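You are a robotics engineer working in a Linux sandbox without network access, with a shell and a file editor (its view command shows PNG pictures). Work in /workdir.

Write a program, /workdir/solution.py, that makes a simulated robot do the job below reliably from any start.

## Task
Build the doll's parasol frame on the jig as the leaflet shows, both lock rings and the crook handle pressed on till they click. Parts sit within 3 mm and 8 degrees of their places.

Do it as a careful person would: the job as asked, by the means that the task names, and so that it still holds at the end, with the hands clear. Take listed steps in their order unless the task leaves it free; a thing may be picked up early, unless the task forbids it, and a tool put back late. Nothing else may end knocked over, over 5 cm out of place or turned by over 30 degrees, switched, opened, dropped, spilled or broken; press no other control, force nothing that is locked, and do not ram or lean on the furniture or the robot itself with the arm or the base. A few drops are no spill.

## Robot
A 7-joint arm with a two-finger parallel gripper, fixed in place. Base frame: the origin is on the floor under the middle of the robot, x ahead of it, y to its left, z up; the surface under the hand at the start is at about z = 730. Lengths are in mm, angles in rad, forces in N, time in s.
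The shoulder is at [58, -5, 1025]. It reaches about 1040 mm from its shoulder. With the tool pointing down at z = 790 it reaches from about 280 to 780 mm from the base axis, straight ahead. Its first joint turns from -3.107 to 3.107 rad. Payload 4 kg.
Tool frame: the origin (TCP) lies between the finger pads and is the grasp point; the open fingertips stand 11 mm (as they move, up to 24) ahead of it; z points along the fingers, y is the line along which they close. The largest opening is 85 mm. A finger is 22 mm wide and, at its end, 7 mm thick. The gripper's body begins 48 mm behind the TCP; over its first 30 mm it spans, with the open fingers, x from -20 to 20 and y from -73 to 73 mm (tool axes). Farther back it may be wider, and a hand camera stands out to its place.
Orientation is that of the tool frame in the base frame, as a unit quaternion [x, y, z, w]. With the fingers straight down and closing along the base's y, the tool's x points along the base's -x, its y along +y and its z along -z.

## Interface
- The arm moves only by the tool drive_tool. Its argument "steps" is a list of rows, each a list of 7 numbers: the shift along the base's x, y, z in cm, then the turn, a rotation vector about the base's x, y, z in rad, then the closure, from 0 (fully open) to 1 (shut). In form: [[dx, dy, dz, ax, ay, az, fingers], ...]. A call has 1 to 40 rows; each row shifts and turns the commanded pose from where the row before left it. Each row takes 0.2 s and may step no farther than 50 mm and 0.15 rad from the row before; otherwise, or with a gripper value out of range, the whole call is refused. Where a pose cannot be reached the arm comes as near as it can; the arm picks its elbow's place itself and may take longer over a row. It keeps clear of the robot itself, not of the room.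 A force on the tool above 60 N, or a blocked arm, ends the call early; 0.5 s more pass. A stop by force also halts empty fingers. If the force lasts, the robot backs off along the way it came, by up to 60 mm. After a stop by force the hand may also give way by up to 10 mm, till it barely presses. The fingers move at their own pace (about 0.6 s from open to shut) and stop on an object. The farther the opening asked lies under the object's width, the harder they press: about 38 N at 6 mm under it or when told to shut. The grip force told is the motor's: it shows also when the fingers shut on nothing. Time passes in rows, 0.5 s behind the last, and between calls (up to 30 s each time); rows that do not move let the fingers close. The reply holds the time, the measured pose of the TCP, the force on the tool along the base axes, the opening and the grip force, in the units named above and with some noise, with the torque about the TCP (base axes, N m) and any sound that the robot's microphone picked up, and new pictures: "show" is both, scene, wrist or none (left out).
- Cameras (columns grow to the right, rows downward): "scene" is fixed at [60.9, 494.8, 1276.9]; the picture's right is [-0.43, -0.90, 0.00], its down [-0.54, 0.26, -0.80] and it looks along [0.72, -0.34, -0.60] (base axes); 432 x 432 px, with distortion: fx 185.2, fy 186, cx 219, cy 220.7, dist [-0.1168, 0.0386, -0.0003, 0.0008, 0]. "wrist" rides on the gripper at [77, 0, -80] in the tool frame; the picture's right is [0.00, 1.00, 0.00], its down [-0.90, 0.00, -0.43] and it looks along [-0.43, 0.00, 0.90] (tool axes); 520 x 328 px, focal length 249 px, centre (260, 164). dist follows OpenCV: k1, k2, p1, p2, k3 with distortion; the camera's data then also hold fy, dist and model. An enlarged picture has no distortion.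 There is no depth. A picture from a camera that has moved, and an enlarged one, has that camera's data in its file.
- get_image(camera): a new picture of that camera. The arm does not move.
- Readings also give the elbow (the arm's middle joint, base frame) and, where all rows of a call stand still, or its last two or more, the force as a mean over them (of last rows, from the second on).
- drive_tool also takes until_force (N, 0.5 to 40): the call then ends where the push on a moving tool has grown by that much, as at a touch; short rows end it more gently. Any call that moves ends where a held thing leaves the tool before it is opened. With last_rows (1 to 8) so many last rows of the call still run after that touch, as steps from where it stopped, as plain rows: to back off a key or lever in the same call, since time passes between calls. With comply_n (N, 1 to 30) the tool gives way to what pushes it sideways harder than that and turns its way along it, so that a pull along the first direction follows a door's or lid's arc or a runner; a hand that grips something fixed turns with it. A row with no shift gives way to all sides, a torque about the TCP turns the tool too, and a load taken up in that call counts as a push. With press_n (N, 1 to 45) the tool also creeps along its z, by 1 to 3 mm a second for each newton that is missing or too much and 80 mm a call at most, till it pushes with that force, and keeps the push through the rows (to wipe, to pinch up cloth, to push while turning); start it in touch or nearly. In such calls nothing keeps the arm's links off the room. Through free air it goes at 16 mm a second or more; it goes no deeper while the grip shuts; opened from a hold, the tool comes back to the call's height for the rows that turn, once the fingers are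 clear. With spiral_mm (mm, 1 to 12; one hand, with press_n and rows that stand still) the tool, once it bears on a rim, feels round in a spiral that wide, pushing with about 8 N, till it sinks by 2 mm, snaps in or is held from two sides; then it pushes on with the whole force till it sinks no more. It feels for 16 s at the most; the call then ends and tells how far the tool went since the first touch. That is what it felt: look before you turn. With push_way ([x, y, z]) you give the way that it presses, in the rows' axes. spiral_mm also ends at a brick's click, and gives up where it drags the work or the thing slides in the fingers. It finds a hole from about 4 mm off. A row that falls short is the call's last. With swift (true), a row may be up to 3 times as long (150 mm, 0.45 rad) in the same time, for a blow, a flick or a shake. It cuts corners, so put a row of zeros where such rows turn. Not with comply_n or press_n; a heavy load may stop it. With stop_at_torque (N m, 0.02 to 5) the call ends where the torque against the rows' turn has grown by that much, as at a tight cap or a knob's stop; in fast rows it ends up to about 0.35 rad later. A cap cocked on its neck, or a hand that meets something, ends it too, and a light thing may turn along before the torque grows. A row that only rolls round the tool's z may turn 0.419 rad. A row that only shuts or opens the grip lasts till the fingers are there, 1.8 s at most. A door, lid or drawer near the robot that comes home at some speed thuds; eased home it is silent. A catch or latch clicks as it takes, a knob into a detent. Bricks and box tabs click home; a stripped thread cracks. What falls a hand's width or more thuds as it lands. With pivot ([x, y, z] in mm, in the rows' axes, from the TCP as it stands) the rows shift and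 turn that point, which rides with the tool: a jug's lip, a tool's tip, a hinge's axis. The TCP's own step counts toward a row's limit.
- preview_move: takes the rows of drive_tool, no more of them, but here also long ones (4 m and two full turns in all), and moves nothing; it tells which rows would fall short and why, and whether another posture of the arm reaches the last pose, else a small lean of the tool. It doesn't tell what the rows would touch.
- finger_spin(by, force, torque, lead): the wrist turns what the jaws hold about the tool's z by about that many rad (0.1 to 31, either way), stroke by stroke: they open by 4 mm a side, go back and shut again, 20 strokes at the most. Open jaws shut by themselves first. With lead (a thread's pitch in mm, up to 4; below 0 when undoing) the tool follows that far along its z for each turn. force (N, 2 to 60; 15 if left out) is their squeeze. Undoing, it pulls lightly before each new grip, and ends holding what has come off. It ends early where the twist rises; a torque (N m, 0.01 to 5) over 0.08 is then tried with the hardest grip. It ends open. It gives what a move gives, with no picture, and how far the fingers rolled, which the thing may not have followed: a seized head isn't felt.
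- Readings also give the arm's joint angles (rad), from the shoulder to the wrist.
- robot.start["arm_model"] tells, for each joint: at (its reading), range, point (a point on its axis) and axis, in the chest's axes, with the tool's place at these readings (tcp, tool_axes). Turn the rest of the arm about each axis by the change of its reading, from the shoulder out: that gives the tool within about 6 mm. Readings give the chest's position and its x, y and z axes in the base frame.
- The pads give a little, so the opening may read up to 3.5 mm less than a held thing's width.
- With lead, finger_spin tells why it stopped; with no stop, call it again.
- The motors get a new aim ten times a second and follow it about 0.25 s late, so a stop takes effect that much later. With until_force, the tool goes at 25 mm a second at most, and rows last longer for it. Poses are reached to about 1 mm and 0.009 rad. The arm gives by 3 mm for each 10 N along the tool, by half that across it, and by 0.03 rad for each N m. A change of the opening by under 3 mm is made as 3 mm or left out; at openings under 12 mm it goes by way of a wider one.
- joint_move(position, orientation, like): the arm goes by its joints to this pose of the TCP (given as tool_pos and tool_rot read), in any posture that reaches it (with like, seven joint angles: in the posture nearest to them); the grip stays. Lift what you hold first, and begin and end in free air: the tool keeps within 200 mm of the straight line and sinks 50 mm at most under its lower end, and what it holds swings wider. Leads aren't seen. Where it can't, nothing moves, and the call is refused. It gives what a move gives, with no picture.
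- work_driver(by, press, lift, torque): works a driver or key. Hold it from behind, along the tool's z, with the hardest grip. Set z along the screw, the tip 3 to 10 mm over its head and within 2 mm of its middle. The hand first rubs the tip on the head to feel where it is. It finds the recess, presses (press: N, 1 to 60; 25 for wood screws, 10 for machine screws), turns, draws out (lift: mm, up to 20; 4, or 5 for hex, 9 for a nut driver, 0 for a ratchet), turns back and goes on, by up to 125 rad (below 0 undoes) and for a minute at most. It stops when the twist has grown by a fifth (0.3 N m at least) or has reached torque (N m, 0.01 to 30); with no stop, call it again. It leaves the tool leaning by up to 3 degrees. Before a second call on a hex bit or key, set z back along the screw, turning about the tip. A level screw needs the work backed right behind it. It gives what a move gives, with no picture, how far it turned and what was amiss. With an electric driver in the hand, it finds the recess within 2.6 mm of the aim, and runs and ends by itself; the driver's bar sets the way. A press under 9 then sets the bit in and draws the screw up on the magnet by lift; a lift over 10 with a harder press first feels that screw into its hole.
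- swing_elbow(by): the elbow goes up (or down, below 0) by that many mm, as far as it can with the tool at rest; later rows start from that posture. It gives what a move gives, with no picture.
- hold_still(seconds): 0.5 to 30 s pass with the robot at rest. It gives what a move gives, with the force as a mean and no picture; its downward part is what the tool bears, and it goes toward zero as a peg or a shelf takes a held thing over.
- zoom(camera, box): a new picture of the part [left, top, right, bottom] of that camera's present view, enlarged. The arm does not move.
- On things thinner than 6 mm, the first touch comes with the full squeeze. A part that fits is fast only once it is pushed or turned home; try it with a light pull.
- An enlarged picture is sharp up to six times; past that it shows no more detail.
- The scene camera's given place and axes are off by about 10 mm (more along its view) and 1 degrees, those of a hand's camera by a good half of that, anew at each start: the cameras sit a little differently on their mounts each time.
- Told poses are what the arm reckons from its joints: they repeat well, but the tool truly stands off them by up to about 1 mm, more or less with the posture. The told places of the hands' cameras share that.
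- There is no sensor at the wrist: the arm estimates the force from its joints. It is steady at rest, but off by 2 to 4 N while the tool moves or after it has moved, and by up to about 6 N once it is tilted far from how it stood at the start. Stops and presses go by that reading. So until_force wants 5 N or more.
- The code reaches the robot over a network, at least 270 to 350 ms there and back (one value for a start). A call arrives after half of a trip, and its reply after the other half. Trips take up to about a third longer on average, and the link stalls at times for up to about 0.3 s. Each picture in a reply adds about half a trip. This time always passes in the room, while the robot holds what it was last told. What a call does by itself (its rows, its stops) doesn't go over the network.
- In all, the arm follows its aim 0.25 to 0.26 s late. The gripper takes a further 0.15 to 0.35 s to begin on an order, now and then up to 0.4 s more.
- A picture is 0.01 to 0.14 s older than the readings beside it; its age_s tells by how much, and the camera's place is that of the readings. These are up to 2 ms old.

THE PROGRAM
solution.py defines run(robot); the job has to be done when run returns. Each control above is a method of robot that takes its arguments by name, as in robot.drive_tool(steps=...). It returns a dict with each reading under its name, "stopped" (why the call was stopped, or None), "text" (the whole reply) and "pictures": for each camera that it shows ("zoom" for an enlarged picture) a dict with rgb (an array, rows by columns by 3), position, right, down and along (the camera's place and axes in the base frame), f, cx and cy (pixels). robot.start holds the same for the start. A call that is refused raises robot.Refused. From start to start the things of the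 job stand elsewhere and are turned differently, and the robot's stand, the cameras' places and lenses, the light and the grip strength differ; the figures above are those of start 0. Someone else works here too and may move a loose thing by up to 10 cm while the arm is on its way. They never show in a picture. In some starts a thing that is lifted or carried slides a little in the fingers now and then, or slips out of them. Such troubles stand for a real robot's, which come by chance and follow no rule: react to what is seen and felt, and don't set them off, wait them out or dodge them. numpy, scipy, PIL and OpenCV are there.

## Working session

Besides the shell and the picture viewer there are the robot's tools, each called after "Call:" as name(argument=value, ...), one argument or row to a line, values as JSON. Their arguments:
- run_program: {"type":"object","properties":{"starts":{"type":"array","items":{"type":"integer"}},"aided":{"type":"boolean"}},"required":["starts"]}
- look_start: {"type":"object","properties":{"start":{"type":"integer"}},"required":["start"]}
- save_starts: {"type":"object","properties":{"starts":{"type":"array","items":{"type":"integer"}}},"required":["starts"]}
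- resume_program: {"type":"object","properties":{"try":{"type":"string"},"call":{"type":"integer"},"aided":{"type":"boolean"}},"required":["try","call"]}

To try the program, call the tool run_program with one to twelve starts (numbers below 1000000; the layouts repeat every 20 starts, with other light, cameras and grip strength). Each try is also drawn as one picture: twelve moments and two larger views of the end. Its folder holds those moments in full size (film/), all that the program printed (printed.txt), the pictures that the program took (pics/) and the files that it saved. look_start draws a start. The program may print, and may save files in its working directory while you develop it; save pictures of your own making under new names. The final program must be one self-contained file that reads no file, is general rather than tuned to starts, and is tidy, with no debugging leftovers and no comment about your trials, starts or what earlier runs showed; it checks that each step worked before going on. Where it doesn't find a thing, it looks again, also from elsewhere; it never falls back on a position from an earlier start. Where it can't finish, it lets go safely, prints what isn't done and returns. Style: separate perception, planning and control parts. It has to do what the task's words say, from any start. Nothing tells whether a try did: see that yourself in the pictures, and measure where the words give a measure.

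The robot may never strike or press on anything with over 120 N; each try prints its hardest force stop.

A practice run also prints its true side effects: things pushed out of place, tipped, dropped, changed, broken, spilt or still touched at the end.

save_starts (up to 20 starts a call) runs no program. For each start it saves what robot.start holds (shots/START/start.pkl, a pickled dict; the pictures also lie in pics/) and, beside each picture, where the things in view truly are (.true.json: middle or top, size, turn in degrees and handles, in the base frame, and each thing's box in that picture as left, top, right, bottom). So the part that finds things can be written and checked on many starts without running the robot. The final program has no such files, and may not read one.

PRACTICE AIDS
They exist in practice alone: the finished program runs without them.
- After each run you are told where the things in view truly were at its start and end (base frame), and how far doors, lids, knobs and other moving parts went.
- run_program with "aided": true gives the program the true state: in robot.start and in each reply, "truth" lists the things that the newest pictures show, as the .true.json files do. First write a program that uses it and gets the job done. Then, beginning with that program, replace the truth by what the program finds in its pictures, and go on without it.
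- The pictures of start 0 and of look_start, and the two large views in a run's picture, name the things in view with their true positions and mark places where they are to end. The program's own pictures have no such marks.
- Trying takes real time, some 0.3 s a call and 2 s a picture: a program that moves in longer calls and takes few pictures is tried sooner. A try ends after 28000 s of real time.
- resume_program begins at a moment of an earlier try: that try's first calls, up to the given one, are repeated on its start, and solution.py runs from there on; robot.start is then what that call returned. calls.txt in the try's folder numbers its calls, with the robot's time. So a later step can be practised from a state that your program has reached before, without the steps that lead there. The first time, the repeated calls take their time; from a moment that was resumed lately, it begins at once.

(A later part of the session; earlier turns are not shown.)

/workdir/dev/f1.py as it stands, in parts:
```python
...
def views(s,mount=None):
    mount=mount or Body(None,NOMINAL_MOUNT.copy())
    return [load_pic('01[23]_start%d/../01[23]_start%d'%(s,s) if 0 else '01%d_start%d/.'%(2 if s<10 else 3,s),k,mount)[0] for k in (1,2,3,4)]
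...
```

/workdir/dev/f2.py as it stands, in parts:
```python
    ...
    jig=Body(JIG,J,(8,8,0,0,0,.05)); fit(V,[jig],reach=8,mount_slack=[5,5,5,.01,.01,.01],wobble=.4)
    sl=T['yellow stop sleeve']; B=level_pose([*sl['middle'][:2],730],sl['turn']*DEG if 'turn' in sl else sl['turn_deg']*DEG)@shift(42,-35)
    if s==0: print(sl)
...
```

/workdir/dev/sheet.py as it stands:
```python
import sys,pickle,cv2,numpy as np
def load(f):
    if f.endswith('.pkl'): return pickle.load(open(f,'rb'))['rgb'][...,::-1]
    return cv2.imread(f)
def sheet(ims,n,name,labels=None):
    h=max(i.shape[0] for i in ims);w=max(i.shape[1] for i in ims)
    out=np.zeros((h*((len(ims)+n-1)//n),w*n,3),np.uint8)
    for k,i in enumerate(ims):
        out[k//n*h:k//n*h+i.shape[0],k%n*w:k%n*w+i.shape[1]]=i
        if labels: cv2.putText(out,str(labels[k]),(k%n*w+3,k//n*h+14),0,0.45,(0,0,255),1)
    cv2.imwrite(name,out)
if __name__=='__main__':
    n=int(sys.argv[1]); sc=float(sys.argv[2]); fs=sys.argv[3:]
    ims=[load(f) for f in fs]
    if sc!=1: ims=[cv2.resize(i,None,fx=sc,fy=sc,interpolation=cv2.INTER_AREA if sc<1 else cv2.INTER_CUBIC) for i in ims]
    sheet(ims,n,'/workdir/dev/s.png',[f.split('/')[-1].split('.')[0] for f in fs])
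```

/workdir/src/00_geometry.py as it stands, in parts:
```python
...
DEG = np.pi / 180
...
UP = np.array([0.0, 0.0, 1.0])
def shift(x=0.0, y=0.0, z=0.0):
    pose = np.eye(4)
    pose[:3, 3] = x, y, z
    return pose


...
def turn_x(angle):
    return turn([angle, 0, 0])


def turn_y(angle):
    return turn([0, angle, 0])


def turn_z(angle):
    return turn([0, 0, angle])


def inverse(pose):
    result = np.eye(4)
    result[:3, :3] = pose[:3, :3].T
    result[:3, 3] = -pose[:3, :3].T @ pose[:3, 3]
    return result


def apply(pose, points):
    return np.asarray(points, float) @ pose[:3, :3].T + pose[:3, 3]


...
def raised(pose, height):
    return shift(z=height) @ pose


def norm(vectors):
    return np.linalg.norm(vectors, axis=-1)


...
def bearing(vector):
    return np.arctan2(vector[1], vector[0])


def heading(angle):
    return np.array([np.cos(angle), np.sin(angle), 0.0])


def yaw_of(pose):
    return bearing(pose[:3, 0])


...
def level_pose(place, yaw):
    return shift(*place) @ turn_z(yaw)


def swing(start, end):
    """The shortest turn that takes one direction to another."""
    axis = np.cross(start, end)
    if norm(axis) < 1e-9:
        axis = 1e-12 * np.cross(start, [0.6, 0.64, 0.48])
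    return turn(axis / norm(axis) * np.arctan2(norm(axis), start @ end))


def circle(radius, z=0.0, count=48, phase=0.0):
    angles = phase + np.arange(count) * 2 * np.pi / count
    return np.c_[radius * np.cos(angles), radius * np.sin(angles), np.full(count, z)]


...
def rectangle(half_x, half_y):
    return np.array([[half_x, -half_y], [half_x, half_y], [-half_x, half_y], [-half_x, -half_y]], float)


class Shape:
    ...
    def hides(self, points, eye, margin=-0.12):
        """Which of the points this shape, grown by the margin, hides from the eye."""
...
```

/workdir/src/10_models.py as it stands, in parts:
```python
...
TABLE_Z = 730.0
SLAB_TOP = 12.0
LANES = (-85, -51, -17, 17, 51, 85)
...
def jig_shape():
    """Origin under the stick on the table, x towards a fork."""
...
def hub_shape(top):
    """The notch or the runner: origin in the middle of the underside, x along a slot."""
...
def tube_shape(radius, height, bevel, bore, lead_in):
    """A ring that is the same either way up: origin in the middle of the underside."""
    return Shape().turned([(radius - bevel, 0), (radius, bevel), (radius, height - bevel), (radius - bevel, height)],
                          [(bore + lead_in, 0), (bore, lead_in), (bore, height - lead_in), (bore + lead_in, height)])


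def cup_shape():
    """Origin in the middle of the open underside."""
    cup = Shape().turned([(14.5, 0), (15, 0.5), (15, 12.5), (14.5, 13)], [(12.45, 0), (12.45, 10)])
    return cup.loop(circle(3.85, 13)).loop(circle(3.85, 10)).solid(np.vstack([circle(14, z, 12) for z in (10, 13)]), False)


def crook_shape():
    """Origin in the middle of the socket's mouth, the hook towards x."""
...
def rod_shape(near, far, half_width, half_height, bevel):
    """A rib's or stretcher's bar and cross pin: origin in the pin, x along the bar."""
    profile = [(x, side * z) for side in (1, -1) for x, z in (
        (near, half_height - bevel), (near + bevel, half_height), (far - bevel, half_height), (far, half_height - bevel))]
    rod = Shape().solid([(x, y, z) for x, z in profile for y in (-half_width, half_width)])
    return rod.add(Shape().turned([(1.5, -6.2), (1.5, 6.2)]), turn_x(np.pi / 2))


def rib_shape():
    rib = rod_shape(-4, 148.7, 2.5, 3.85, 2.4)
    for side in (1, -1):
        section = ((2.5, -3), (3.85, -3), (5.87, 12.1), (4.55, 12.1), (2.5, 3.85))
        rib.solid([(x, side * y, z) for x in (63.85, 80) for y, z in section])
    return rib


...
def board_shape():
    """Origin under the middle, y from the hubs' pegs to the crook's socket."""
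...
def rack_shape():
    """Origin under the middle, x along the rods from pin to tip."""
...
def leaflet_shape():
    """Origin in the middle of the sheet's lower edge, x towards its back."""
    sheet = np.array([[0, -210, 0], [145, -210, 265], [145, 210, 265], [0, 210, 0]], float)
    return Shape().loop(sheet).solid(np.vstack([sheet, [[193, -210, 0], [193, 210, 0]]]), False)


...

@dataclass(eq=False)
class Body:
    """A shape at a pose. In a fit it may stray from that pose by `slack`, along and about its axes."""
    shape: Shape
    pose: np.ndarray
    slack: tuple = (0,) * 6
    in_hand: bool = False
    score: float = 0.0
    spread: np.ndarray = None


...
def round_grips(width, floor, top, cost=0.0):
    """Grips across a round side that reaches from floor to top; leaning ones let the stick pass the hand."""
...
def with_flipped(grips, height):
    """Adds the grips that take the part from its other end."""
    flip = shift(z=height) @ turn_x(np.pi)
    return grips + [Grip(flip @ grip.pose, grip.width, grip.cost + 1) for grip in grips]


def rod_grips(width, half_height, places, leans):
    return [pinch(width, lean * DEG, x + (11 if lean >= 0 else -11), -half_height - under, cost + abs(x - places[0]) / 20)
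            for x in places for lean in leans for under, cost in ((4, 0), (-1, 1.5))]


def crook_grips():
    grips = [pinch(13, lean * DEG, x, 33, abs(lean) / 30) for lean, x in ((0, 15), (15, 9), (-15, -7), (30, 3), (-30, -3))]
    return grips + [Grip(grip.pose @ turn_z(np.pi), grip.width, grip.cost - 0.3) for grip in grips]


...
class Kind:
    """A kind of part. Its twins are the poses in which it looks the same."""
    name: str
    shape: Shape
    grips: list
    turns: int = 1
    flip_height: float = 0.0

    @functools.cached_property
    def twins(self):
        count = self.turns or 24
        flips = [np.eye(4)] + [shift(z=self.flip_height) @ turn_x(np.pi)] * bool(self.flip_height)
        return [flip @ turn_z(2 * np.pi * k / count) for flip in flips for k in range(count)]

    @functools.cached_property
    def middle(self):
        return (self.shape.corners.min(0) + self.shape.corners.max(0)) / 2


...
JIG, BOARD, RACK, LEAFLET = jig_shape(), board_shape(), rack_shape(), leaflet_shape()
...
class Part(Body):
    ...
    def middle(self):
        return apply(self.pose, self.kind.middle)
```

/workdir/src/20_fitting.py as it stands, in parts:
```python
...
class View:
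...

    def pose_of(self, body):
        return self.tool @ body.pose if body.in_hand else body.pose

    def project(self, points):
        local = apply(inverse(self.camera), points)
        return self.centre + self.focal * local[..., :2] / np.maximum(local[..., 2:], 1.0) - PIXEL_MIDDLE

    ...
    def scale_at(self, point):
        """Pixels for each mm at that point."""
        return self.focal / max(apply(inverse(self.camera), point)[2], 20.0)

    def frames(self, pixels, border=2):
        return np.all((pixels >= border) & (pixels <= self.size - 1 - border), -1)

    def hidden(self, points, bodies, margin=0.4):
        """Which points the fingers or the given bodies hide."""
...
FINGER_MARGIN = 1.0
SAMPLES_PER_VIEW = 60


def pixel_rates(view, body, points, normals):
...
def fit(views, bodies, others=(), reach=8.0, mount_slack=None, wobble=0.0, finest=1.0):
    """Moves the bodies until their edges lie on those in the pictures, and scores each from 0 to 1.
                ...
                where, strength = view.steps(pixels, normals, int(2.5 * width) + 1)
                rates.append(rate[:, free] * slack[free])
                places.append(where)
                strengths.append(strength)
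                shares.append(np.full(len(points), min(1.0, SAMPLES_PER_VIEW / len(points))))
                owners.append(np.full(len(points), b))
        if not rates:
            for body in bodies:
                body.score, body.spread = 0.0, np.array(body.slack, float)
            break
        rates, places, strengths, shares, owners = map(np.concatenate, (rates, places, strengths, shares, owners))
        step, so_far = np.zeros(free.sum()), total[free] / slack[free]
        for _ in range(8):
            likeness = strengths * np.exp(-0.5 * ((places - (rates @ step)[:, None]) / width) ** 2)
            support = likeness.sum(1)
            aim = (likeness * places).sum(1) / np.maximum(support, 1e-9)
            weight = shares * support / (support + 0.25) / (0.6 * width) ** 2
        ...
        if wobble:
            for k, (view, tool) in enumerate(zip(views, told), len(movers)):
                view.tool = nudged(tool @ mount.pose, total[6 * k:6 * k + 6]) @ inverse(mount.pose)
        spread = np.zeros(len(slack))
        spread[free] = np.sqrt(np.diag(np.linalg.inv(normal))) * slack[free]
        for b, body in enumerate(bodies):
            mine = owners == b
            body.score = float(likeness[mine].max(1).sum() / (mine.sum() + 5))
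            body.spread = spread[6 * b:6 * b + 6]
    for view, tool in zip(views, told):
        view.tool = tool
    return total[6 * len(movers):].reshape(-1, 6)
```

```bash
cd /workdir/dev && sed -i "s/\['middle'\]/['centre']/g; s/sl\['turn'\]\*DEG if 'turn' in sl else sl\['turn_deg'\]\*DEG/sl['yaw']*DEG/; /if s==0: print/d" f2.py && python3 f2.py
```

```text
  table 72 L [4.68 4.85 4.96 5.09 5.2 ] rg [-0.16 -0.13 -0.1  -0.06 -0.05] bg [-0.19 -0.16 -0.13 -0.08 -0.06]
  notch 24 L [-1.52 -1.34 -0.86 -0.44 -0.29] rg [0.07 0.08 0.12 0.15 0.18] bg [-0.    0.04  0.08  0.15  0.19]
 runner 34 L [-1.18 -1.08 -0.96 -0.54 -0.43] rg [-0.53 -0.45 -0.34 -0.14 -0.08] bg [-0.32 -0.26 -0.2  -0.09 -0.05]
    cup 37 L [-0.66 -0.46 -0.22  0.22  0.48] rg [0.06 0.18 0.33 0.36 0.41] bg [-1.03 -0.96 -0.88 -0.56  0.1 ]
 collar 32 L [-0.61 -0.57 -0.45 -0.4  -0.34] rg [0.88 0.94 1.02 1.13 1.18] bg [-0.09 -0.01  0.04  0.09  0.11]
 sleeve 43 L [-0.95 -0.76 -0.53 -0.26 -0.15] rg [0.28 0.29 0.34 0.41 0.43] bg [-1.51 -1.34 -0.95 -0.69 -0.58]
   wood 25 L [-0.1  -0.06 -0.03  0.01  0.08] rg [0.3  0.31 0.32 0.33 0.34] bg [-0.28 -0.26 -0.23 -0.22 -0.21]
   ring 32 L [0.33 0.39 0.46 0.54 0.6 ] rg [0.05 0.07 0.11 0.13 0.15] bg [0.03 0.05 0.07 0.12 0.15]
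   disc 40 L [-0.17 -0.03  0.2   0.39  0.44] rg [0.06 0.08 0.1  0.1  0.11] bg [0.1  0.11 0.12 0.13 0.15]
  crook 36 L [-0.8  -0.77 -0.69 -0.52 -0.42] rg [0.31 0.38 0.43 0.49 0.53] bg [-0.28 -0.18 -0.12 -0.07 -0.04]
    jig 27 L [-0.44 -0.36 -0.28 -0.25 -0.22] rg [-0.13 -0.12 -0.08 -0.07 -0.06] bg [0.29 0.31 0.32 0.33 0.34]
```

```bash
cd /workdir && cat > src/30_finding.py <<'E'


# ======================================================================================
# Perception: finding things
# ======================================================================================

LEVEL_STEP = 7.0
SEEN = 0.42


def tints(view):
    """Each pixel's brightness, redness and blueness against the green table top; None if that doesn't show."""
    red, green, blue = np.log(view.rgb.astype(np.float32) + 4).transpose(2, 0, 1)
    tint = np.dstack([(red + green + blue) / 3, red - green, blue - green])
    table = tint[(tint[..., 0] > 4) & (tint[..., 1:].max(2) < 0.02) & (np.abs(tint[..., 1:].sum(2) + 0.25) < 0.15)]
    return tint - np.median(table, 0) if len(table) > 0.03 * red.size else None


class Chart:
    """A square of the table as the views show it, redrawn as from straight above in cells."""

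    def __init__(self, views, middle, half, cell):
        self.views, self.cell = views, cell
        steps = np.arange(-int(half / cell), int(half / cell)) * cell
        self.places = np.stack(np.meshgrid(steps, steps), -1) + middle[:2]
        self.layer = functools.cache(self._layer)
        self.slopes = functools.cache(self._slopes)

    def _layer(self, view, height):
        """Where the cells at this height lie in the view, and which of them it shows."""
        points = np.dstack([self.places, np.full(self.places.shape[:2], TABLE_Z + height)])
        pixels = view.project(points).astype(np.float32)
        shown = view.frames(pixels, 3)
        shown[shown] = ~view.hidden(points[shown], [])
        return pixels, cv2.erode(shown.astype(np.float32), np.ones((3, 3)))

    def _slopes(self, level):
        """For eight directions, how well an edge across that direction shows in each cell at this level."""
        total = 0
        for view in self.views:
            pixels, shown = self.layer(view, level * LEVEL_STEP)
            blur = 0.3 * max(norm(np.diff(pixels[len(pixels) // 2], axis=0))[len(pixels) // 2], 1)
            tone = cv2.remap(cv2.GaussianBlur(view.tone, (0, 0), blur), cv2.resize(pixels, None, fx=2, fy=2), None, 1)
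            dx, dy = cv2.Scharr(tone, -1, 1, 0) / 32, cv2.Scharr(tone, -1, 0, 1) / 32
            xx, yy, xy = (dx * dx).sum(2), (dy * dy).sum(2), (dx * dy).sum(2)
            strength, angle = (xx + yy) / (xx + yy + 0.25 ** 2), 0.5 * np.arctan2(2 * xy, xx - yy)
            maps = np.array([cv2.resize(strength * np.cos(angle - k * np.pi / 8) ** 8, shown.shape, interpolation=cv2.INTER_AREA)
                             for k in range(8)], np.float32)
            total = total + (maps - maps.mean(0)) * shown / len(self.views)
        return total

    def colours(self, colour, height):
        """How well each cell at this height has the colour, from 0 to 1."""
        total, count = np.zeros(self.places.shape[:2], np.float32), 1e-6
        for view in self.views:
            if view.tint is not None:
                pixels, shown = self.layer(view, height)
                off = np.maximum(np.maximum(colour.low - view.tint, view.tint - colour.high), 0) / [0.15, 0.04, 0.05]
                likeness = np.exp(-0.5 * np.sum(off ** 2, 2)).astype(np.float32)
                total, count = total + shown * cv2.remap(likeness, pixels, None, cv2.INTER_LINEAR), count + shown
        return total / count

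    def footprint(self, points, grown=0.0):
        """The cells that the convex outline of these points covers."""
        mask = np.zeros(self.places.shape[:2], np.uint8)
        outline = cv2.convexHull(np.round(16 * (points[:, :2] - self.places[0, 0]) / self.cell).astype(np.int32))
        cv2.fillConvexPoly(mask, outline, 1, shift=4)
        if grown:
            cv2.polylines(mask, [outline], True, 1, 2 * round(grown / self.cell), shift=4)
        return mask

    def find_base(self, fixture):
        """The poses in which the fixture's footprint best covers a patch of its colour."""
        colours = self.colours(fixture.colour, fixture.level)
        stencil, matches = Chart([], np.zeros(2), norm(fixture.shape.corners[:, :2]).max() + 40, self.cell), []
        for yaw in np.arange(0, 2 * np.pi / fixture.turns, 3 * DEG):
            corners = apply(turn_z(yaw), fixture.shape.corners)
            inside = stencil.footprint(corners)
            around = stencil.footprint(corners, 20) - inside
            score = cv2.filter2D(colours, -1, inside / inside.sum() - around / around.sum(), borderType=cv2.BORDER_CONSTANT)
            matches.append((score.max(), level_pose([*self.places.reshape(-1, 2)[score.argmax()], TABLE_Z], yaw)))
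        return max(matches, key=lambda match: match[0])

    def scan(self, shape, pose, yaws, count=100):
        """For each yaw, the score and pose of the best match of a shape that lies as in the pose, anywhere."""
        points, angles = edges_from_above(shape, pose, count)
        levels = np.round((points[:, 2] - TABLE_Z) / LEVEL_STEP).astype(int)
        reach = int(norm(points[:, :2]).max() / self.cell) + 2
        size = len(self.places) - 2 * reach
        matches = []
        for yaw in yaws:
            cells = np.round(apply(turn_z(yaw), points)[:, :2] / self.cell).astype(int) + reach
            ways = np.round((angles + yaw) * 8 / np.pi).astype(int) % 8
            total = np.zeros((size, size), np.float32)
            for (x, y), way, level in zip(cells, ways, levels):
                total += self.slopes(level)[way, y:y + size, x:x + size]
            y, x = np.unravel_index(total.argmax(), total.shape)
            matches.append((total[y, x] / len(points), shift(*self.places[y + reach, x + reach]) @ turn_z(yaw) @ pose))
        return matches


def edges_from_above(shape, pose, count):
    """So many points on the edges that show from above, and the bearings of the edges' normals."""
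    eye = apply(inverse(pose), pose[:3, 3] + 1e4 * UP)
    edges = shape.outline(eye)
    along = np.diff(apply(pose, edges), axis=1)[:, 0]
    ends = np.cumsum(norm(along[:, :2]) * (np.abs(along[:, 2]) < 2 * norm(along[:, :2])))
    marks = (np.arange(6 * count) + 0.5) * ends[-1] / (6 * count)
    which = np.searchsorted(ends, marks)
    points = edges[which, 1] - ((ends[which] - marks) / norm(along[which, :2]))[:, None] * np.diff(edges[which], axis=1)[:, 0]
    keep = np.flatnonzero(~shape.hides(points, eye, -0.02))
    keep = keep[np.linspace(0, len(keep) - 1, count).astype(int)]
    return apply(pose, points[keep]), bearing(along[which[keep]].T) + np.pi / 2
E
cat > dev/f3.py <<'E'
from f1 import *
from types import SimpleNamespace as NS
def Col(l,r,b): return NS(low=np.array([l[0],r[0],b[0]]),high=np.array([l[1],r[1],b[1]]))
WOOD=Col((-.6,.3),(.28,.4),(-.36,-.18)); BLUE=Col((-.7,0),(-.16,-.04),(.25,.38)); WHITE=Col((.2,.8),(.04,.16),(.02,.16))
FX=dict(jig=NS(shape=JIG,colour=BLUE,level=16,turns=6),board=NS(shape=BOARD,colour=WOOD,level=12,turns=2),rack=NS(shape=RACK,colour=WOOD,level=12,turns=2),leaflet=NS(shape=LEAFLET,colour=WHITE,level=0,turns=1))
if __name__=='__main__':
  ims=[]
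  for s in map(int,sys.argv[1:]):
    V=views(s); t=time.time()
    for v in V: v.tint=tints(v)
    C=Chart(V,np.array([400,250]),750,5); print(s,end=' ')
    im=np.dstack([C.colours(c,h) for c,h in ((BLUE,16),(WHITE,0),(WOOD,12))]); im=(255*im).astype(np.uint8)
    for n,f in FX.items():
        sc,p=C.find_base(f); print(n,'%.2f'%sc,p[:2,3],round(yaw_of(p)/DEG),end='  ')
        m=C.footprint(apply(p,f.shape.corners)); im[m>cv2.erode(m,np.ones((3,3)))]=255
    print('%.1fs'%(time.time()-t)); ims.append(im)
  sheet(ims,5,'/workdir/dev/s.png')
E
cd dev && python3 f3.py $(seq 0 19)
```

```text
0 jig 0.75 [550. 115.] 27  board 0.80 [ 545. -165.] 90  rack 0.76 [530. 420.] 6  leaflet 0.36 [790. -75.] 24  2.8s
1 jig 0.73 [405. 435.] 15  board 0.74 [595. 225.] 132  rack 0.78 [175. 650.] 45  leaflet 0.43 [835. 645.] -144  2.6s
2 jig 0.70 [560. 175.] 30  board 0.74 [ 550. -120.] 96  rack 0.77 [580. 495.] 0  leaflet 0.46 [1015.  -10.] 174  2.5s
3 jig 0.71 [375. 470.] 15  board 0.68 [565. 265.] 138  rack 0.71 [160. 695.] 54  leaflet 0.38 [665. 570.] 27  2.5s
4 jig 0.76 [305. 405.] 15  board 0.76 [505. 195.] 135  rack 0.78 [ 95. 645.] 54  leaflet 0.37 [645. 435.] 30  2.4s
5 jig 0.76 [555. 170.] 30  board 0.76 [ 565. -125.] 93  rack 0.76 [550. 495.] 12  leaflet 0.39 [790. -70.] 21  2.5s
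6 jig 0.75 [600. 130.] 30  board 0.79 [ 600. -155.] 90  rack 0.75 [590. 455.] 168  leaflet 0.44 [1050.  -40.] 174  2.4s
7 jig 0.75 [410. 440.] 15  board 0.79 [605. 220.] 144  rack 0.81 [190. 650.] 45  leaflet 0.35 [665. 505.] 57  2.3s
8 jig 0.77 [555. 170.] 30  board 0.81 [ 555. -120.] 90  rack 0.77 [545. 480.] 3  leaflet 0.39 [970.   5.] -159  2.4s
9 jig 0.72 [560. 175.] 30  board 0.75 [ 560. -110.] 90  rack 0.76 [555. 505.] 0  leaflet 0.39 [980. -10.] 162  2.4s
10 jig 0.77 [545. 165.] 27  board 0.76 [ 540. -115.] 90  rack 0.73 [540. 490.] 174  leaflet 0.36 [790. -80.] 33  2.4s
11 jig 0.73 [310. 485.] 12  board 0.74 [510. 275.] 135  rack 0.71 [ 85. 735.] 36  leaflet 0.40 [645. 515.] 48  2.6s
12 jig 0.71 [330. 505.] 15  board 0.71 [530. 300.] 141  rack 0.75 [ 95. 700.] 45  leaflet 0.44 [790. 625.] -129  2.6s
13 jig 0.75 [555. 175.] 33  board 0.76 [ 550. -110.] 90  rack 0.75 [530. 480.] 177  leaflet 0.42 [995. -40.] -171  2.7s
14 jig 0.75 [505. 175.] 33  board 0.78 [ 500. -115.] 93  rack 0.79 [525. 505.] 9  leaflet 0.35 [1060.   -5.] 177  2.4s
15 jig 0.76 [340. 440.] 15  board 0.78 [540. 235.] 135  rack 0.81 [105. 680.] 39  leaflet 0.37 [580. 540.] 24  2.7s
16 jig 0.77 [340. 505.] 15  board 0.76 [535. 305.] 135  rack 0.79 [110. 720.] 36  leaflet 0.48 [650. 525.] 48  2.6s
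17 jig 0.73 [340. 435.] 15  board 0.75 [540. 230.] 135  rack 0.72 [100. 660.] 36  leaflet 0.44 [795. 630.] -144  2.4s
18 jig 0.71 [605. 170.] 27  board 0.72 [ 600. -115.] 90  rack 0.70 [575. 495.] 3  leaflet 0.50 [1025.  -10.] 174  2.3s
19 jig 0.75 [555. 225.] 30  board 0.80 [550. -60.] 90  rack 0.77 [555. 525.] 6  leaflet 0.44 [995.   5.] -174  2.5s
```

View /workdir/dev/s.png

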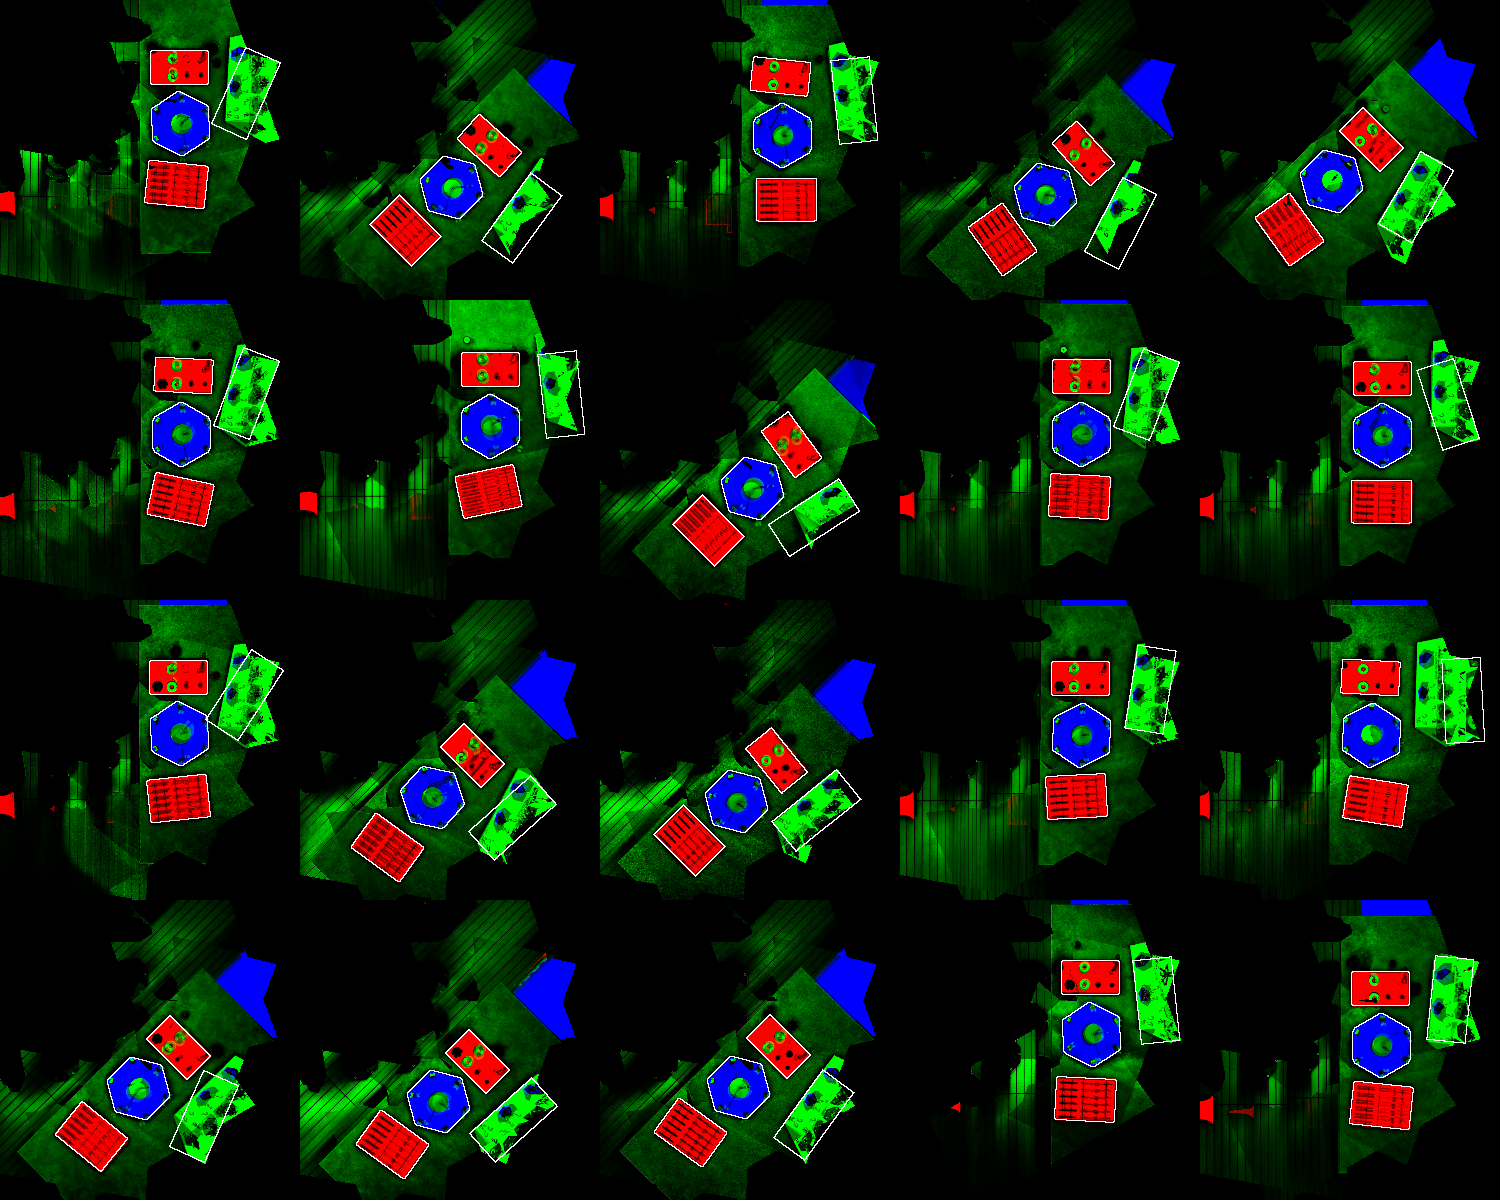

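```bash
cd /workdir && python3 - <<'E'
s=open('src/10_models.py').read()
a=s.index('@dataclass(eq=False)\nclass Kind:')
s=s[:a]+'''def colour(brightness, redness, blueness):
    """The least and the greatest tints of a colour: logarithms of ratios, taken against the table top."""
    return np.array([brightness, redness, blueness], np.float32).T


TABLE_TOP = colour((-0.5, 0.2), (-0.03, 0.03), (-0.04, 0.04))
WOOD = colour((-0.6, 0.3), (0.28, 0.40), (-0.36, -0.18))
BAMBOO = colour((-0.1, 0.5), (0.17, 0.27), (-0.45, -0.15))
BLUE = colour((-0.7, 0.0), (-0.16, -0.04), (0.25, 0.38))
WHITE = colour((0.25, 0.8), (0.07, 0.16), (0.05, 0.16))
BLACK = colour((-2.5, -0.6), (0.05, 0.20), (0.0, 0.2))
GREEN = colour((-1.6, -0.4), (-0.80, -0.16), (-0.45, -0.05))
GOLD = colour((-0.9, 0.3), (0.22, 0.45), (-1.6, -0.6))
RED = colour((-1.0, -0.1), (0.70, 1.50), (-0.2, 0.2))
BROWN = colour((-1.2, -0.55), (0.36, 0.65), (-0.3, -0.02))


@dataclass(eq=False)
class Kind:
    """A kind of part. Its twins are the poses in which it looks the same."""
    name: str
    shape: Shape
    colour: np.ndarray
    grips: list
    turns: int = 1
    flip_height: float = 0.0

    @functools.cached_property
    def twins(self):
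        count = self.turns or 24
        flips = [np.eye(4)] + [shift(z=self.flip_height) @ turn_x(np.pi)] * bool(self.flip_height)
        return [flip @ turn_z(2 * np.pi * k / count) for flip in flips for k in range(count)]

    @functools.cached_property
    def middle(self):
        return (self.shape.corners.min(0) + self.shape.corners.max(0)) / 2

    @functools.cached_property
    def radius(self):
        return norm(self.shape.corners - self.middle).max()

    def lying(self, up):
        """The pose with this own direction upwards, the middle over the origin and the lowest point at z = 0."""
        pose = swing(up, UP) @ shift(*-self.middle)
        return raised(pose, -apply(pose, self.shape.corners)[:, 2].min())

    @functools.cached_property
    def lies(self):
        """The distinct ways in which the part may lie or lean."""
        ups, symmetries = [], np.array(self.twins)[:, :3, :3]
        for tilt, spin in itertools.product(np.arange(0, 181, 15) * DEG, np.arange(0, 360, 15) * DEG):
            up = np.sin(tilt) * heading(spin) + np.cos(tilt) * UP
            if all((symmetries @ up @ other).max() < np.cos(9 * DEG) for other in ups):
                ups.append(up)
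        return [pose for pose in map(self.lying, ups) if apply(pose, self.middle)[2] < 35]


HUB_RIM_GRIPS = with_flipped(round_grips(50.1, 1.5, 12, 0.8), 14.5)
NOTCH = Kind("notch", hub_shape(24), BLACK, round_grips(21, 15.5, 23) + HUB_RIM_GRIPS, 6)
RUNNER = Kind("runner", hub_shape(44), GREEN, round_grips(21, 22, 43) + HUB_RIM_GRIPS, 6)
RING = Kind("lock ring", tube_shape(25, 8, 1, 10.75, 1.4), WHITE, round_grips(50, 1.2, 7), 0, 8)
SLEEVE = Kind("sleeve", tube_shape(8.8, 22, 0.5, 5.35, 1.15), GOLD, round_grips(17.6, 4, 21.5), 0, 22)
CUP = Kind("tip cup", cup_shape(), GOLD, with_flipped(round_grips(30, 1.5, 12.5), 13) + round_grips(30, 4, 12.5), 0)
COLLAR = Kind("collar", tube_shape(8.9, 11, 2.2, 3.2, 1.15), RED, round_grips(17.8, 1.2, 8.8), 0, 11)
CROOK = Kind("crook handle", crook_shape(), BROWN, crook_grips())
RIB = Kind("rib", rib_shape(), BAMBOO, rod_grips(5, 3.85, (50, 44), (8, 4, 0, -12, -22, -32, -42)))
STRETCHER = Kind("stretcher", rod_shape(-3, 86.2, 1.95, 2.9, 1.8), RED,
                 rod_grips(3.9, 2.9, (47, 43, 39), (-20, -25, -15, -32)))


@dataclass(eq=False)
class Part(Body):
    kind: Kind = None
    placed: bool = False

    @property
    def middle(self):
        return apply(self.pose, self.kind.middle)


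@dataclass(eq=False)
class Fixture:
    """A thing that stands on the table: the level and the outline of its coloured patch, how many times that
    outline repeats in a turn, and the parts that the fixture holds at first."""
    name: str
    shape: Shape
    colour: np.ndarray
    level: float
    patch: np.ndarray
    turns: int
    holds: list = field(default_factory=list)


JIG = Fixture("jig", jig_shape(), BLUE, 16, circle(165, 0, 6), 6)
LEAFLET = Fixture("leaflet", leaflet_shape(), WHITE, 0, np.c_[rectangle(15, 210) + [15, 0], np.zeros(4)], 1)
BOARD = Fixture("board", board_shape(), WOOD, SLAB_TOP, np.c_[rectangle(85, 145), np.zeros(4)], 2,
                [(RING, shift(-42, -35, 18)), (RING, shift(42, -35, 18)), (SLEEVE, shift(-42, 35, 12)),
                 (COLLAR, shift(-42, 105, 16)), (CROOK, shift(29.6, 105, 12) @ turn_y(3 * DEG))])
RACK = Fixture("rack", rack_shape(), WOOD, SLAB_TOP, np.c_[rectangle(150, 107.5), np.zeros(4)], 2,
               [(kind, shift(x, lane, z)) for kind, x, z in ((RIB, -25, 25.85), (STRETCHER, -132, 24.9)) for lane in LANES])
FIXTURES = (JIG, BOARD, RACK, LEAFLET)
'''
s=s.replace("    score: float = 0.0\n","    score: float = 0.0\n    evidence: float = 0.0\n")
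open('src/10_models.py','w').write(s)

s=open('src/20_fitting.py').read()
s=s.replace('''    def pose_of(self, body):''','''    @functools.cached_property
    def tint(self):
        """Each pixel's brightness, redness and blueness against the green table top; None if that doesn't show."""
        red, green, blue = np.log(self.rgb.astype(np.float32) + 4).transpose(2, 0, 1)
        tint = np.dstack([(red + green + blue) / 3, red - green, blue - green])
        table = tint[(tint[..., 0] > 4) & (tint[..., 1:].max(2) < 0.02) & (np.abs(tint[..., 1:].sum(2) + 0.25) < 0.15)]
        return tint - np.median(table, 0) if len(table) > 0.03 * red.size else None

    def pose_of(self, body):''')
s=s.replace("body.score, body.spread = 0.0, np.array(body.slack, float)","body.score, body.evidence, body.spread = 0.0, 0.0, np.array(body.slack, float)")
s=s.replace("            body.spread = spread[6","            body.evidence = (body.score - CHANCE_SCORE) * np.sqrt(mine.sum())\n            body.spread = spread[6")
s=s.replace("SAMPLES_PER_VIEW = 60\n","SAMPLES_PER_VIEW = 60\nCHANCE_SCORE = 0.25\n")
s+='''

def best_fit(views, body, poses, others, reach):
    """Fits the body from each of the poses, and leaves it at the one with the most evidence."""
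    others = [other for other in others if other is not body]
    trials = [Body(body.shape, pose, body.slack, body.in_hand) for pose in poses]
    for trial in trials:
        fit(views, [trial], others, reach)
    best = max(trials, key=lambda trial: trial.evidence)
    body.pose, body.score, body.evidence, body.spread = best.pose, best.score, best.evidence, best.spread
    return trials
'''
open('src/20_fitting.py','w').write(s)

s=open('src/30_finding.py').read()
a=s.index('def tints'); b=s.index('class Chart')
s=s[:a]+s[b:]
s=s.replace("colour.low - view.tint, view.tint - colour.high","colour[0] - view.tint, view.tint - colour[1]")
a=s.index('    def find_base'); b=s.index('    def scan')
s=s[:a]+'''    def find_fixture(self, fixture):
        """The score and the pose with which the fixture's patch best covers its colour, with table top around it."""
        colours = self.colours(fixture.colour, fixture.level) - self.colours(TABLE_TOP, fixture.level)
        stencil, matches = Chart([], np.zeros(2), norm(fixture.patch).max() + 40, self.cell), []
        for yaw in np.arange(0, 2 * np.pi / fixture.turns, 2.5 * DEG):
            patch, whole = apply(turn_z(yaw), fixture.patch), apply(turn_z(yaw), fixture.shape.corners)
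            inside = stencil.footprint(patch)
            around = stencil.footprint(patch, 20) & ~inside & ~stencil.footprint(whole)
            score = cv2.filter2D(colours, -1, inside / inside.sum() - around / around.sum(), borderType=cv2.BORDER_CONSTANT)
            matches.append((score.max() / 2, level_pose([*self.places.reshape(-1, 2)[score.argmax()], TABLE_Z], yaw)))
        return max(matches, key=lambda match: match[0])

    @functools.cached_property
    def table(self):
        """The cells of the table top, with all that stands on it."""
        bare = cv2.morphologyEx((self.colours(TABLE_TOP, 0) > 0.6).astype(np.uint8), cv2.MORPH_OPEN, np.ones((3, 3)))
        count, labels, stats, _ = cv2.connectedComponentsWithStats(bare)
        large = np.flatnonzero(stats[1:, cv2.CC_STAT_AREA] * self.cell ** 2 > 100 ** 2) + 1
        return self.footprint(self.places[np.isin(labels, large)]) if len(large) else bare

    def spots(self, kind, known, count=4):
        """The likeliest places of a part, by its colour, leaving out what the known things explain."""
        size = min(kind.radius / 2, 12) / self.cell
        likeness = np.max([cv2.GaussianBlur(self.colours(kind.colour, height), (0, 0), size) for height in (8, 22, 36)], 0)
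        likeness *= cv2.dilate(self.table, np.ones((5, 5)))
        for points in known:
            likeness *= 1 - self.footprint(points, 6)
        spots = []
        while len(spots) < count and likeness.max() > 0.03:
            place = self.places.reshape(-1, 2)[likeness.argmax()]
            spots.append((likeness.max(), np.r_[place, TABLE_Z + 18]))
            likeness[norm(self.places - place) < kind.radius + 20] = 0
        return spots

'''+s[b:]
s+='''

def locate(kind, views, place, supports, others):
    """The part as the close views show it near this place, lying in any way on one of the support levels."""
    cell = 1.0 + kind.radius / 60
    chart = Chart(views, place, 1.7 * kind.radius + 24, cell)
    step = min(15 * DEG, 2 * cell / kind.radius) if kind.turns == 1 else 15 * DEG
    matches = [match for lie, support in itertools.product(kind.lies, supports)
               for match in chart.scan(kind.shape, raised(lie, TABLE_Z + support), np.arange(0, 2 * np.pi, step), 70)]
    starts = []
    for _, pose in sorted(matches, key=lambda match: -match[0])[:300]:
        if len(starts) < 8 and all(apart(kind, pose, other) > 5 for other in starts):
            starts.append(pose)
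    part = Part(kind.shape, starts[0], slack_for(kind, [3, 3, 3, 0.12, 0.12, 0.12]), kind=kind)
    best_fit(views, part, starts, others, 2 * views[0].scale_at(place))
    return part


def slack_for(kind, slack):
    """Round parts show no turn about their axis."""
    return np.array(slack, float) * [1, 1, 1, 1, 1, kind.turns > 0]


def apart(kind, first, second):
    """How far a part's points must move to get from one pose to the other, or to a twin of it."""
    marks = kind.middle + kind.radius * np.vstack([np.eye(3), -np.eye(3)])[slice(None) if kind.turns else [2, 5]]
    return min(norm(apply(first, marks) - apply(second @ twin, marks)).max() for twin in kind.twins)
'''
open('src/30_finding.py','w').write(s)
E
sed -i "s/^SH=.*/SH={f.name:f.shape for f in FIXTURES}/" dev/devlib.py
cat > dev/f3.py <<'E'
from f1 import *
def truth(s):
    T={}
    for f in glob.glob('/workdir/shots/%d/pics/*.true.json'%s):
        for t in json.load(open(f))['things']: T[t['name']]=t
    return T
if __name__=='__main__':
  ims=[]
  for s in map(int,sys.argv[1:]):
    V=views(s); t=time.time(); T=truth(s)
    C=Chart(V,np.array([400,250]),750,5); print(s,end=' ')
    im=np.dstack([C.colours(c,h) for c,h in ((BLUE,16),(WHITE,0),(WOOD,12))]); im=(255*im).astype(np.uint8); P={}
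    for f in FIXTURES:
        sc,p=C.find_fixture(f); print(f.name,'%.2f'%sc,end=' '); P[f]=p
        m=C.footprint(apply(p,f.shape.corners)); im[m>cv2.erode(m,np.ones((3,3)))]=255
    m=C.table; im[m>cv2.erode(m,np.ones((3,3)))]=(255,0,255)
    known=[apply(P[LEAFLET],np.vstack([LEAFLET.shape.corners,[[400,400,0],[400,-400,0]]]))]
    for k,n in ((NOTCH,'short black notch'),(RUNNER,'tall green runner'),(CUP,'gold tip cup')):
        print('|',k.name,' '.join('%.2f%s'%(sc,'*' if norm(p[:2]-T[n]['centre'][:2])<20 else '') for sc,p in C.spots(k,known)),end=' ')
    print('%.1fs'%(time.time()-t)); ims.append(im)
  sheet(ims,5,'/workdir/dev/s.png')
E
cd dev && python3 f3.py $(seq 0 19)
```

```text
0 jig 0.84 board 0.83 rack 0.85 leaflet 0.76 | notch 0.94 0.93 0.78* 0.75 | runner 0.78* | tip cup 0.73* 0.32 0.16 0.10 3.7s
1 jig 0.79 board 0.79 rack 0.82 leaflet 0.79 | notch 0.71 0.69 0.67 0.62 | runner 0.79* 0.14 | tip cup 0.72* 0.46 0.22 0.14 3.8s
2 jig 0.77 board 0.79 rack 0.82 leaflet 0.72 | notch 0.98 0.95 0.92 0.92 | runner 0.36* Traceback (most recent call last):
  File "/workdir/dev/f3.py", line 19, in <module>
    print('|',k.name,' '.join('%.2f%s'%(sc,'*' if norm(p[:2]-T[n]['centre'][:2])<20 else '') for sc,p in C.spots(k,known)),end=' ')
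                     ~~~~~~~~^^^^^^^^^^^^^^^^^^^^^^^^^^^^^^^^^^^^^^^^^^^^^^^^^^^^^^^^^^^^^^^^^^^^^^^^^^^^^^^^^^^^^^^^^^^^^
  File "/workdir/dev/f3.py", line 19, in <genexpr>
    print('|',k.name,' '.join('%.2f%s'%(sc,'*' if norm(p[:2]-T[n]['centre'][:2])<20 else '') for sc,p in C.spots(k,known)),end=' ')
                                                             ~^^^
KeyError: 'gold tip cup'
```

View /workdir/dev/s.png

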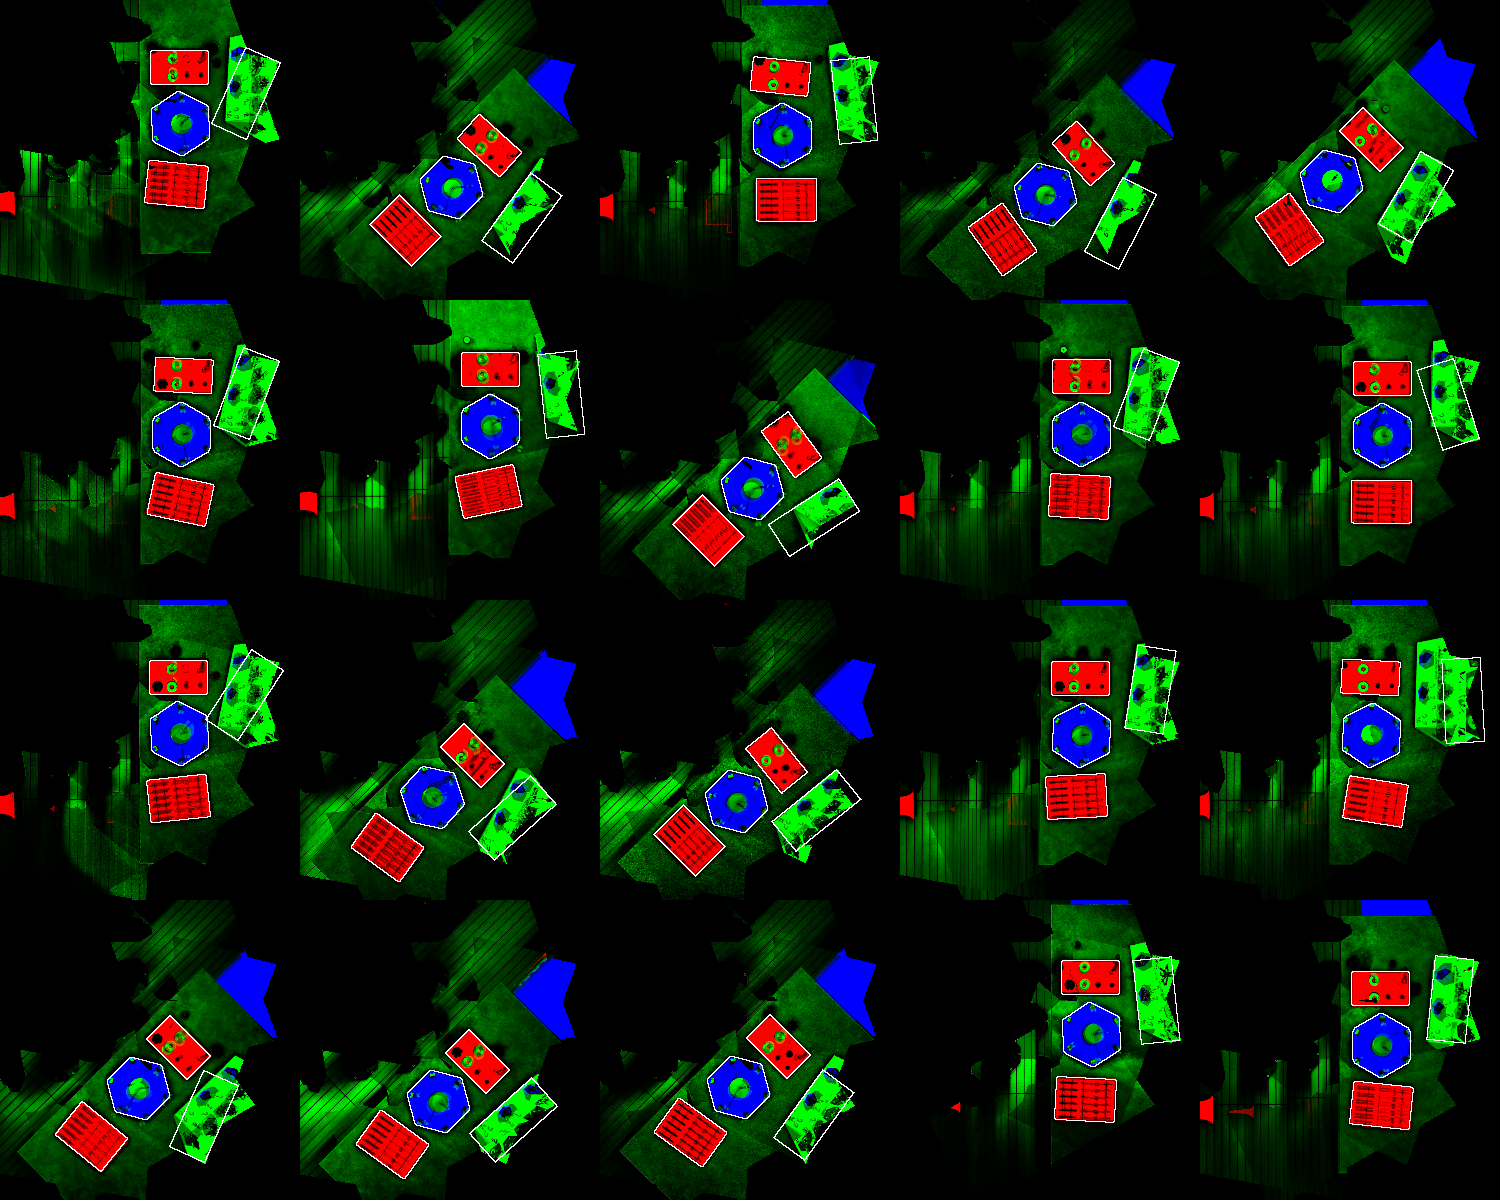

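```bash
cd /workdir && python3 - <<'E'
s=open('src/30_finding.py').read()
s=s.replace('''        likeness = np.max([cv2.GaussianBlur(self.colours(kind.colour, height), (0, 0), size) for height in (8, 22, 36)], 0)
        likeness *= cv2.dilate(self.table, np.ones((5, 5)))
        for points in known:
            likeness *= 1 - self.footprint(points, 6)
''','''        unknown = self.table.copy()
        for points in known:
            unknown &= ~self.footprint(points, 8)
        layers = [self.colours(kind.colour, height) * unknown for height in (8, 22, 36)]
        likeness = np.max([cv2.GaussianBlur(layer, (0, 0), size) - cv2.GaussianBlur(layer, (0, 0), 3 * size)
                           for layer in layers], 0)
''')
open('src/30_finding.py','w').write(s)
E
cd dev && sed -i "s/'\*' if norm/'*' if n in T and norm/" f3.py && python3 f3.py $(seq 0 19)
```

```text
0 jig 0.84 board 0.83 rack 0.85 leaflet 0.76 | notch 0.58* 0.32 0.31 0.30 | runner 0.59* | tip cup 0.57* 0.26 0.07 0.06 3.9s
1 jig 0.79 board 0.79 rack 0.82 leaflet 0.79 | notch 0.45 0.38 0.30* 0.22 | runner 0.59* 0.04 | tip cup 0.56* 0.38 0.13 0.11 4.0s
2 jig 0.77 board 0.79 rack 0.82 leaflet 0.72 | notch 0.62* 0.37 0.35 0.34 | runner 0.30* | tip cup 0.51 0.32 0.23 0.09 4.1s
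3 jig 0.75 board 0.74 rack 0.79 leaflet 0.75 | notch 0.37 0.33* 0.32 0.19 | runner 0.45* 0.09 0.04 | tip cup 0.48* 0.32 0.22 0.16 3.8s
4 jig 0.85 board 0.79 rack 0.87 leaflet 0.73 | notch 0.53* 0.36 0.32 0.31 | runner 0.63* | tip cup 0.31* 0.26 0.14 0.10 3.8s
5 jig 0.83 board 0.82 rack 0.83 leaflet 0.76 | notch 0.48* 0.31 0.31 0.30 | runner 0.36* | tip cup 0.57* 0.30 0.19 0.10 4.0s
6 jig 0.81 board 0.81 rack 0.81 leaflet 0.63 | notch 0.60* 0.17 0.12 0.10 | runner 0.64* | tip cup 0.39 0.11 0.09 0.07 3.9s
7 jig 0.84 board 0.79 rack 0.85 leaflet 0.49 | notch 0.55* 0.21 0.14 0.12 | runner 0.61* | tip cup 0.55* 0.40 0.11 0.08 3.8s
8 jig 0.85 board 0.80 rack 0.83 leaflet 0.76 | notch 0.56* 0.30 0.30 0.28 | runner 0.61* | tip cup 0.31 0.10 0.09 0.09 3.8s
9 jig 0.78 board 0.79 rack 0.81 leaflet 0.73 | notch 0.53 0.53 0.50 0.49* | runner 0.32* | tip cup 0.47* 0.27 0.11 0.08 3.6s
10 jig 0.84 board 0.86 rack 0.84 leaflet 0.75 | notch 0.47* 0.33 0.25 0.23 | runner 0.39* | tip cup 0.40* 0.26 0.10 0.09 3.9s
11 jig 0.81 board 0.78 rack 0.80 leaflet 0.66 | notch 0.37 0.32 0.31 0.27 | runner 0.45* | tip cup 0.50* 0.25 0.08 0.08 4.0s
12 jig 0.78 board 0.75 rack 0.80 leaflet 0.73 | notch 0.38 0.35* 0.21 0.19 | runner 0.50* 0.08 0.08 | tip cup 0.60* 0.31 0.10 0.10 3.8s
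13 jig 0.82 board 0.80 rack 0.82 leaflet 0.80 | notch 0.53* 0.38 0.34 0.30 | runner 0.56* 0.07 | tip cup 0.54* 0.39 0.20 0.11 4.1s
14 jig 0.81 board 0.85 rack 0.86 leaflet 0.77 | notch 0.36 0.35 0.34* 0.33 | runner 0.60* 0.06 | tip cup 0.31 0.24* 0.10 0.09 4.0s
15 jig 0.85 board 0.85 rack 0.86 leaflet 0.76 | notch 0.54* 0.27 0.24 0.23 | runner 0.63* 0.13 | tip cup 0.42 0.31* 0.10 0.07 3.6s
16 jig 0.84 board 0.80 rack 0.87 leaflet 0.75 | notch 0.46* 0.15 0.14 0.13 | runner 0.61* | tip cup 0.60* 0.36 0.13 0.09 3.7s
17 jig 0.80 board 0.78 rack 0.82 leaflet 0.77 | notch 0.47* 0.36 0.34 0.31 | runner 0.61* | tip cup 0.56* 0.30 0.08 0.08 3.9s
18 jig 0.78 board 0.74 rack 0.77 leaflet 0.80 | notch 0.51 0.46* 0.32 0.17 | runner 0.58* 0.05 0.04 0.04 | tip cup 0.31 0.29* 0.12 0.10 3.3s
19 jig 0.82 board 0.82 rack 0.81 leaflet 0.68 | notch 0.47* 0.32 0.30 0.30 | runner 0.64* | tip cup 0.53* 0.33 0.20 0.10 3.6s
```

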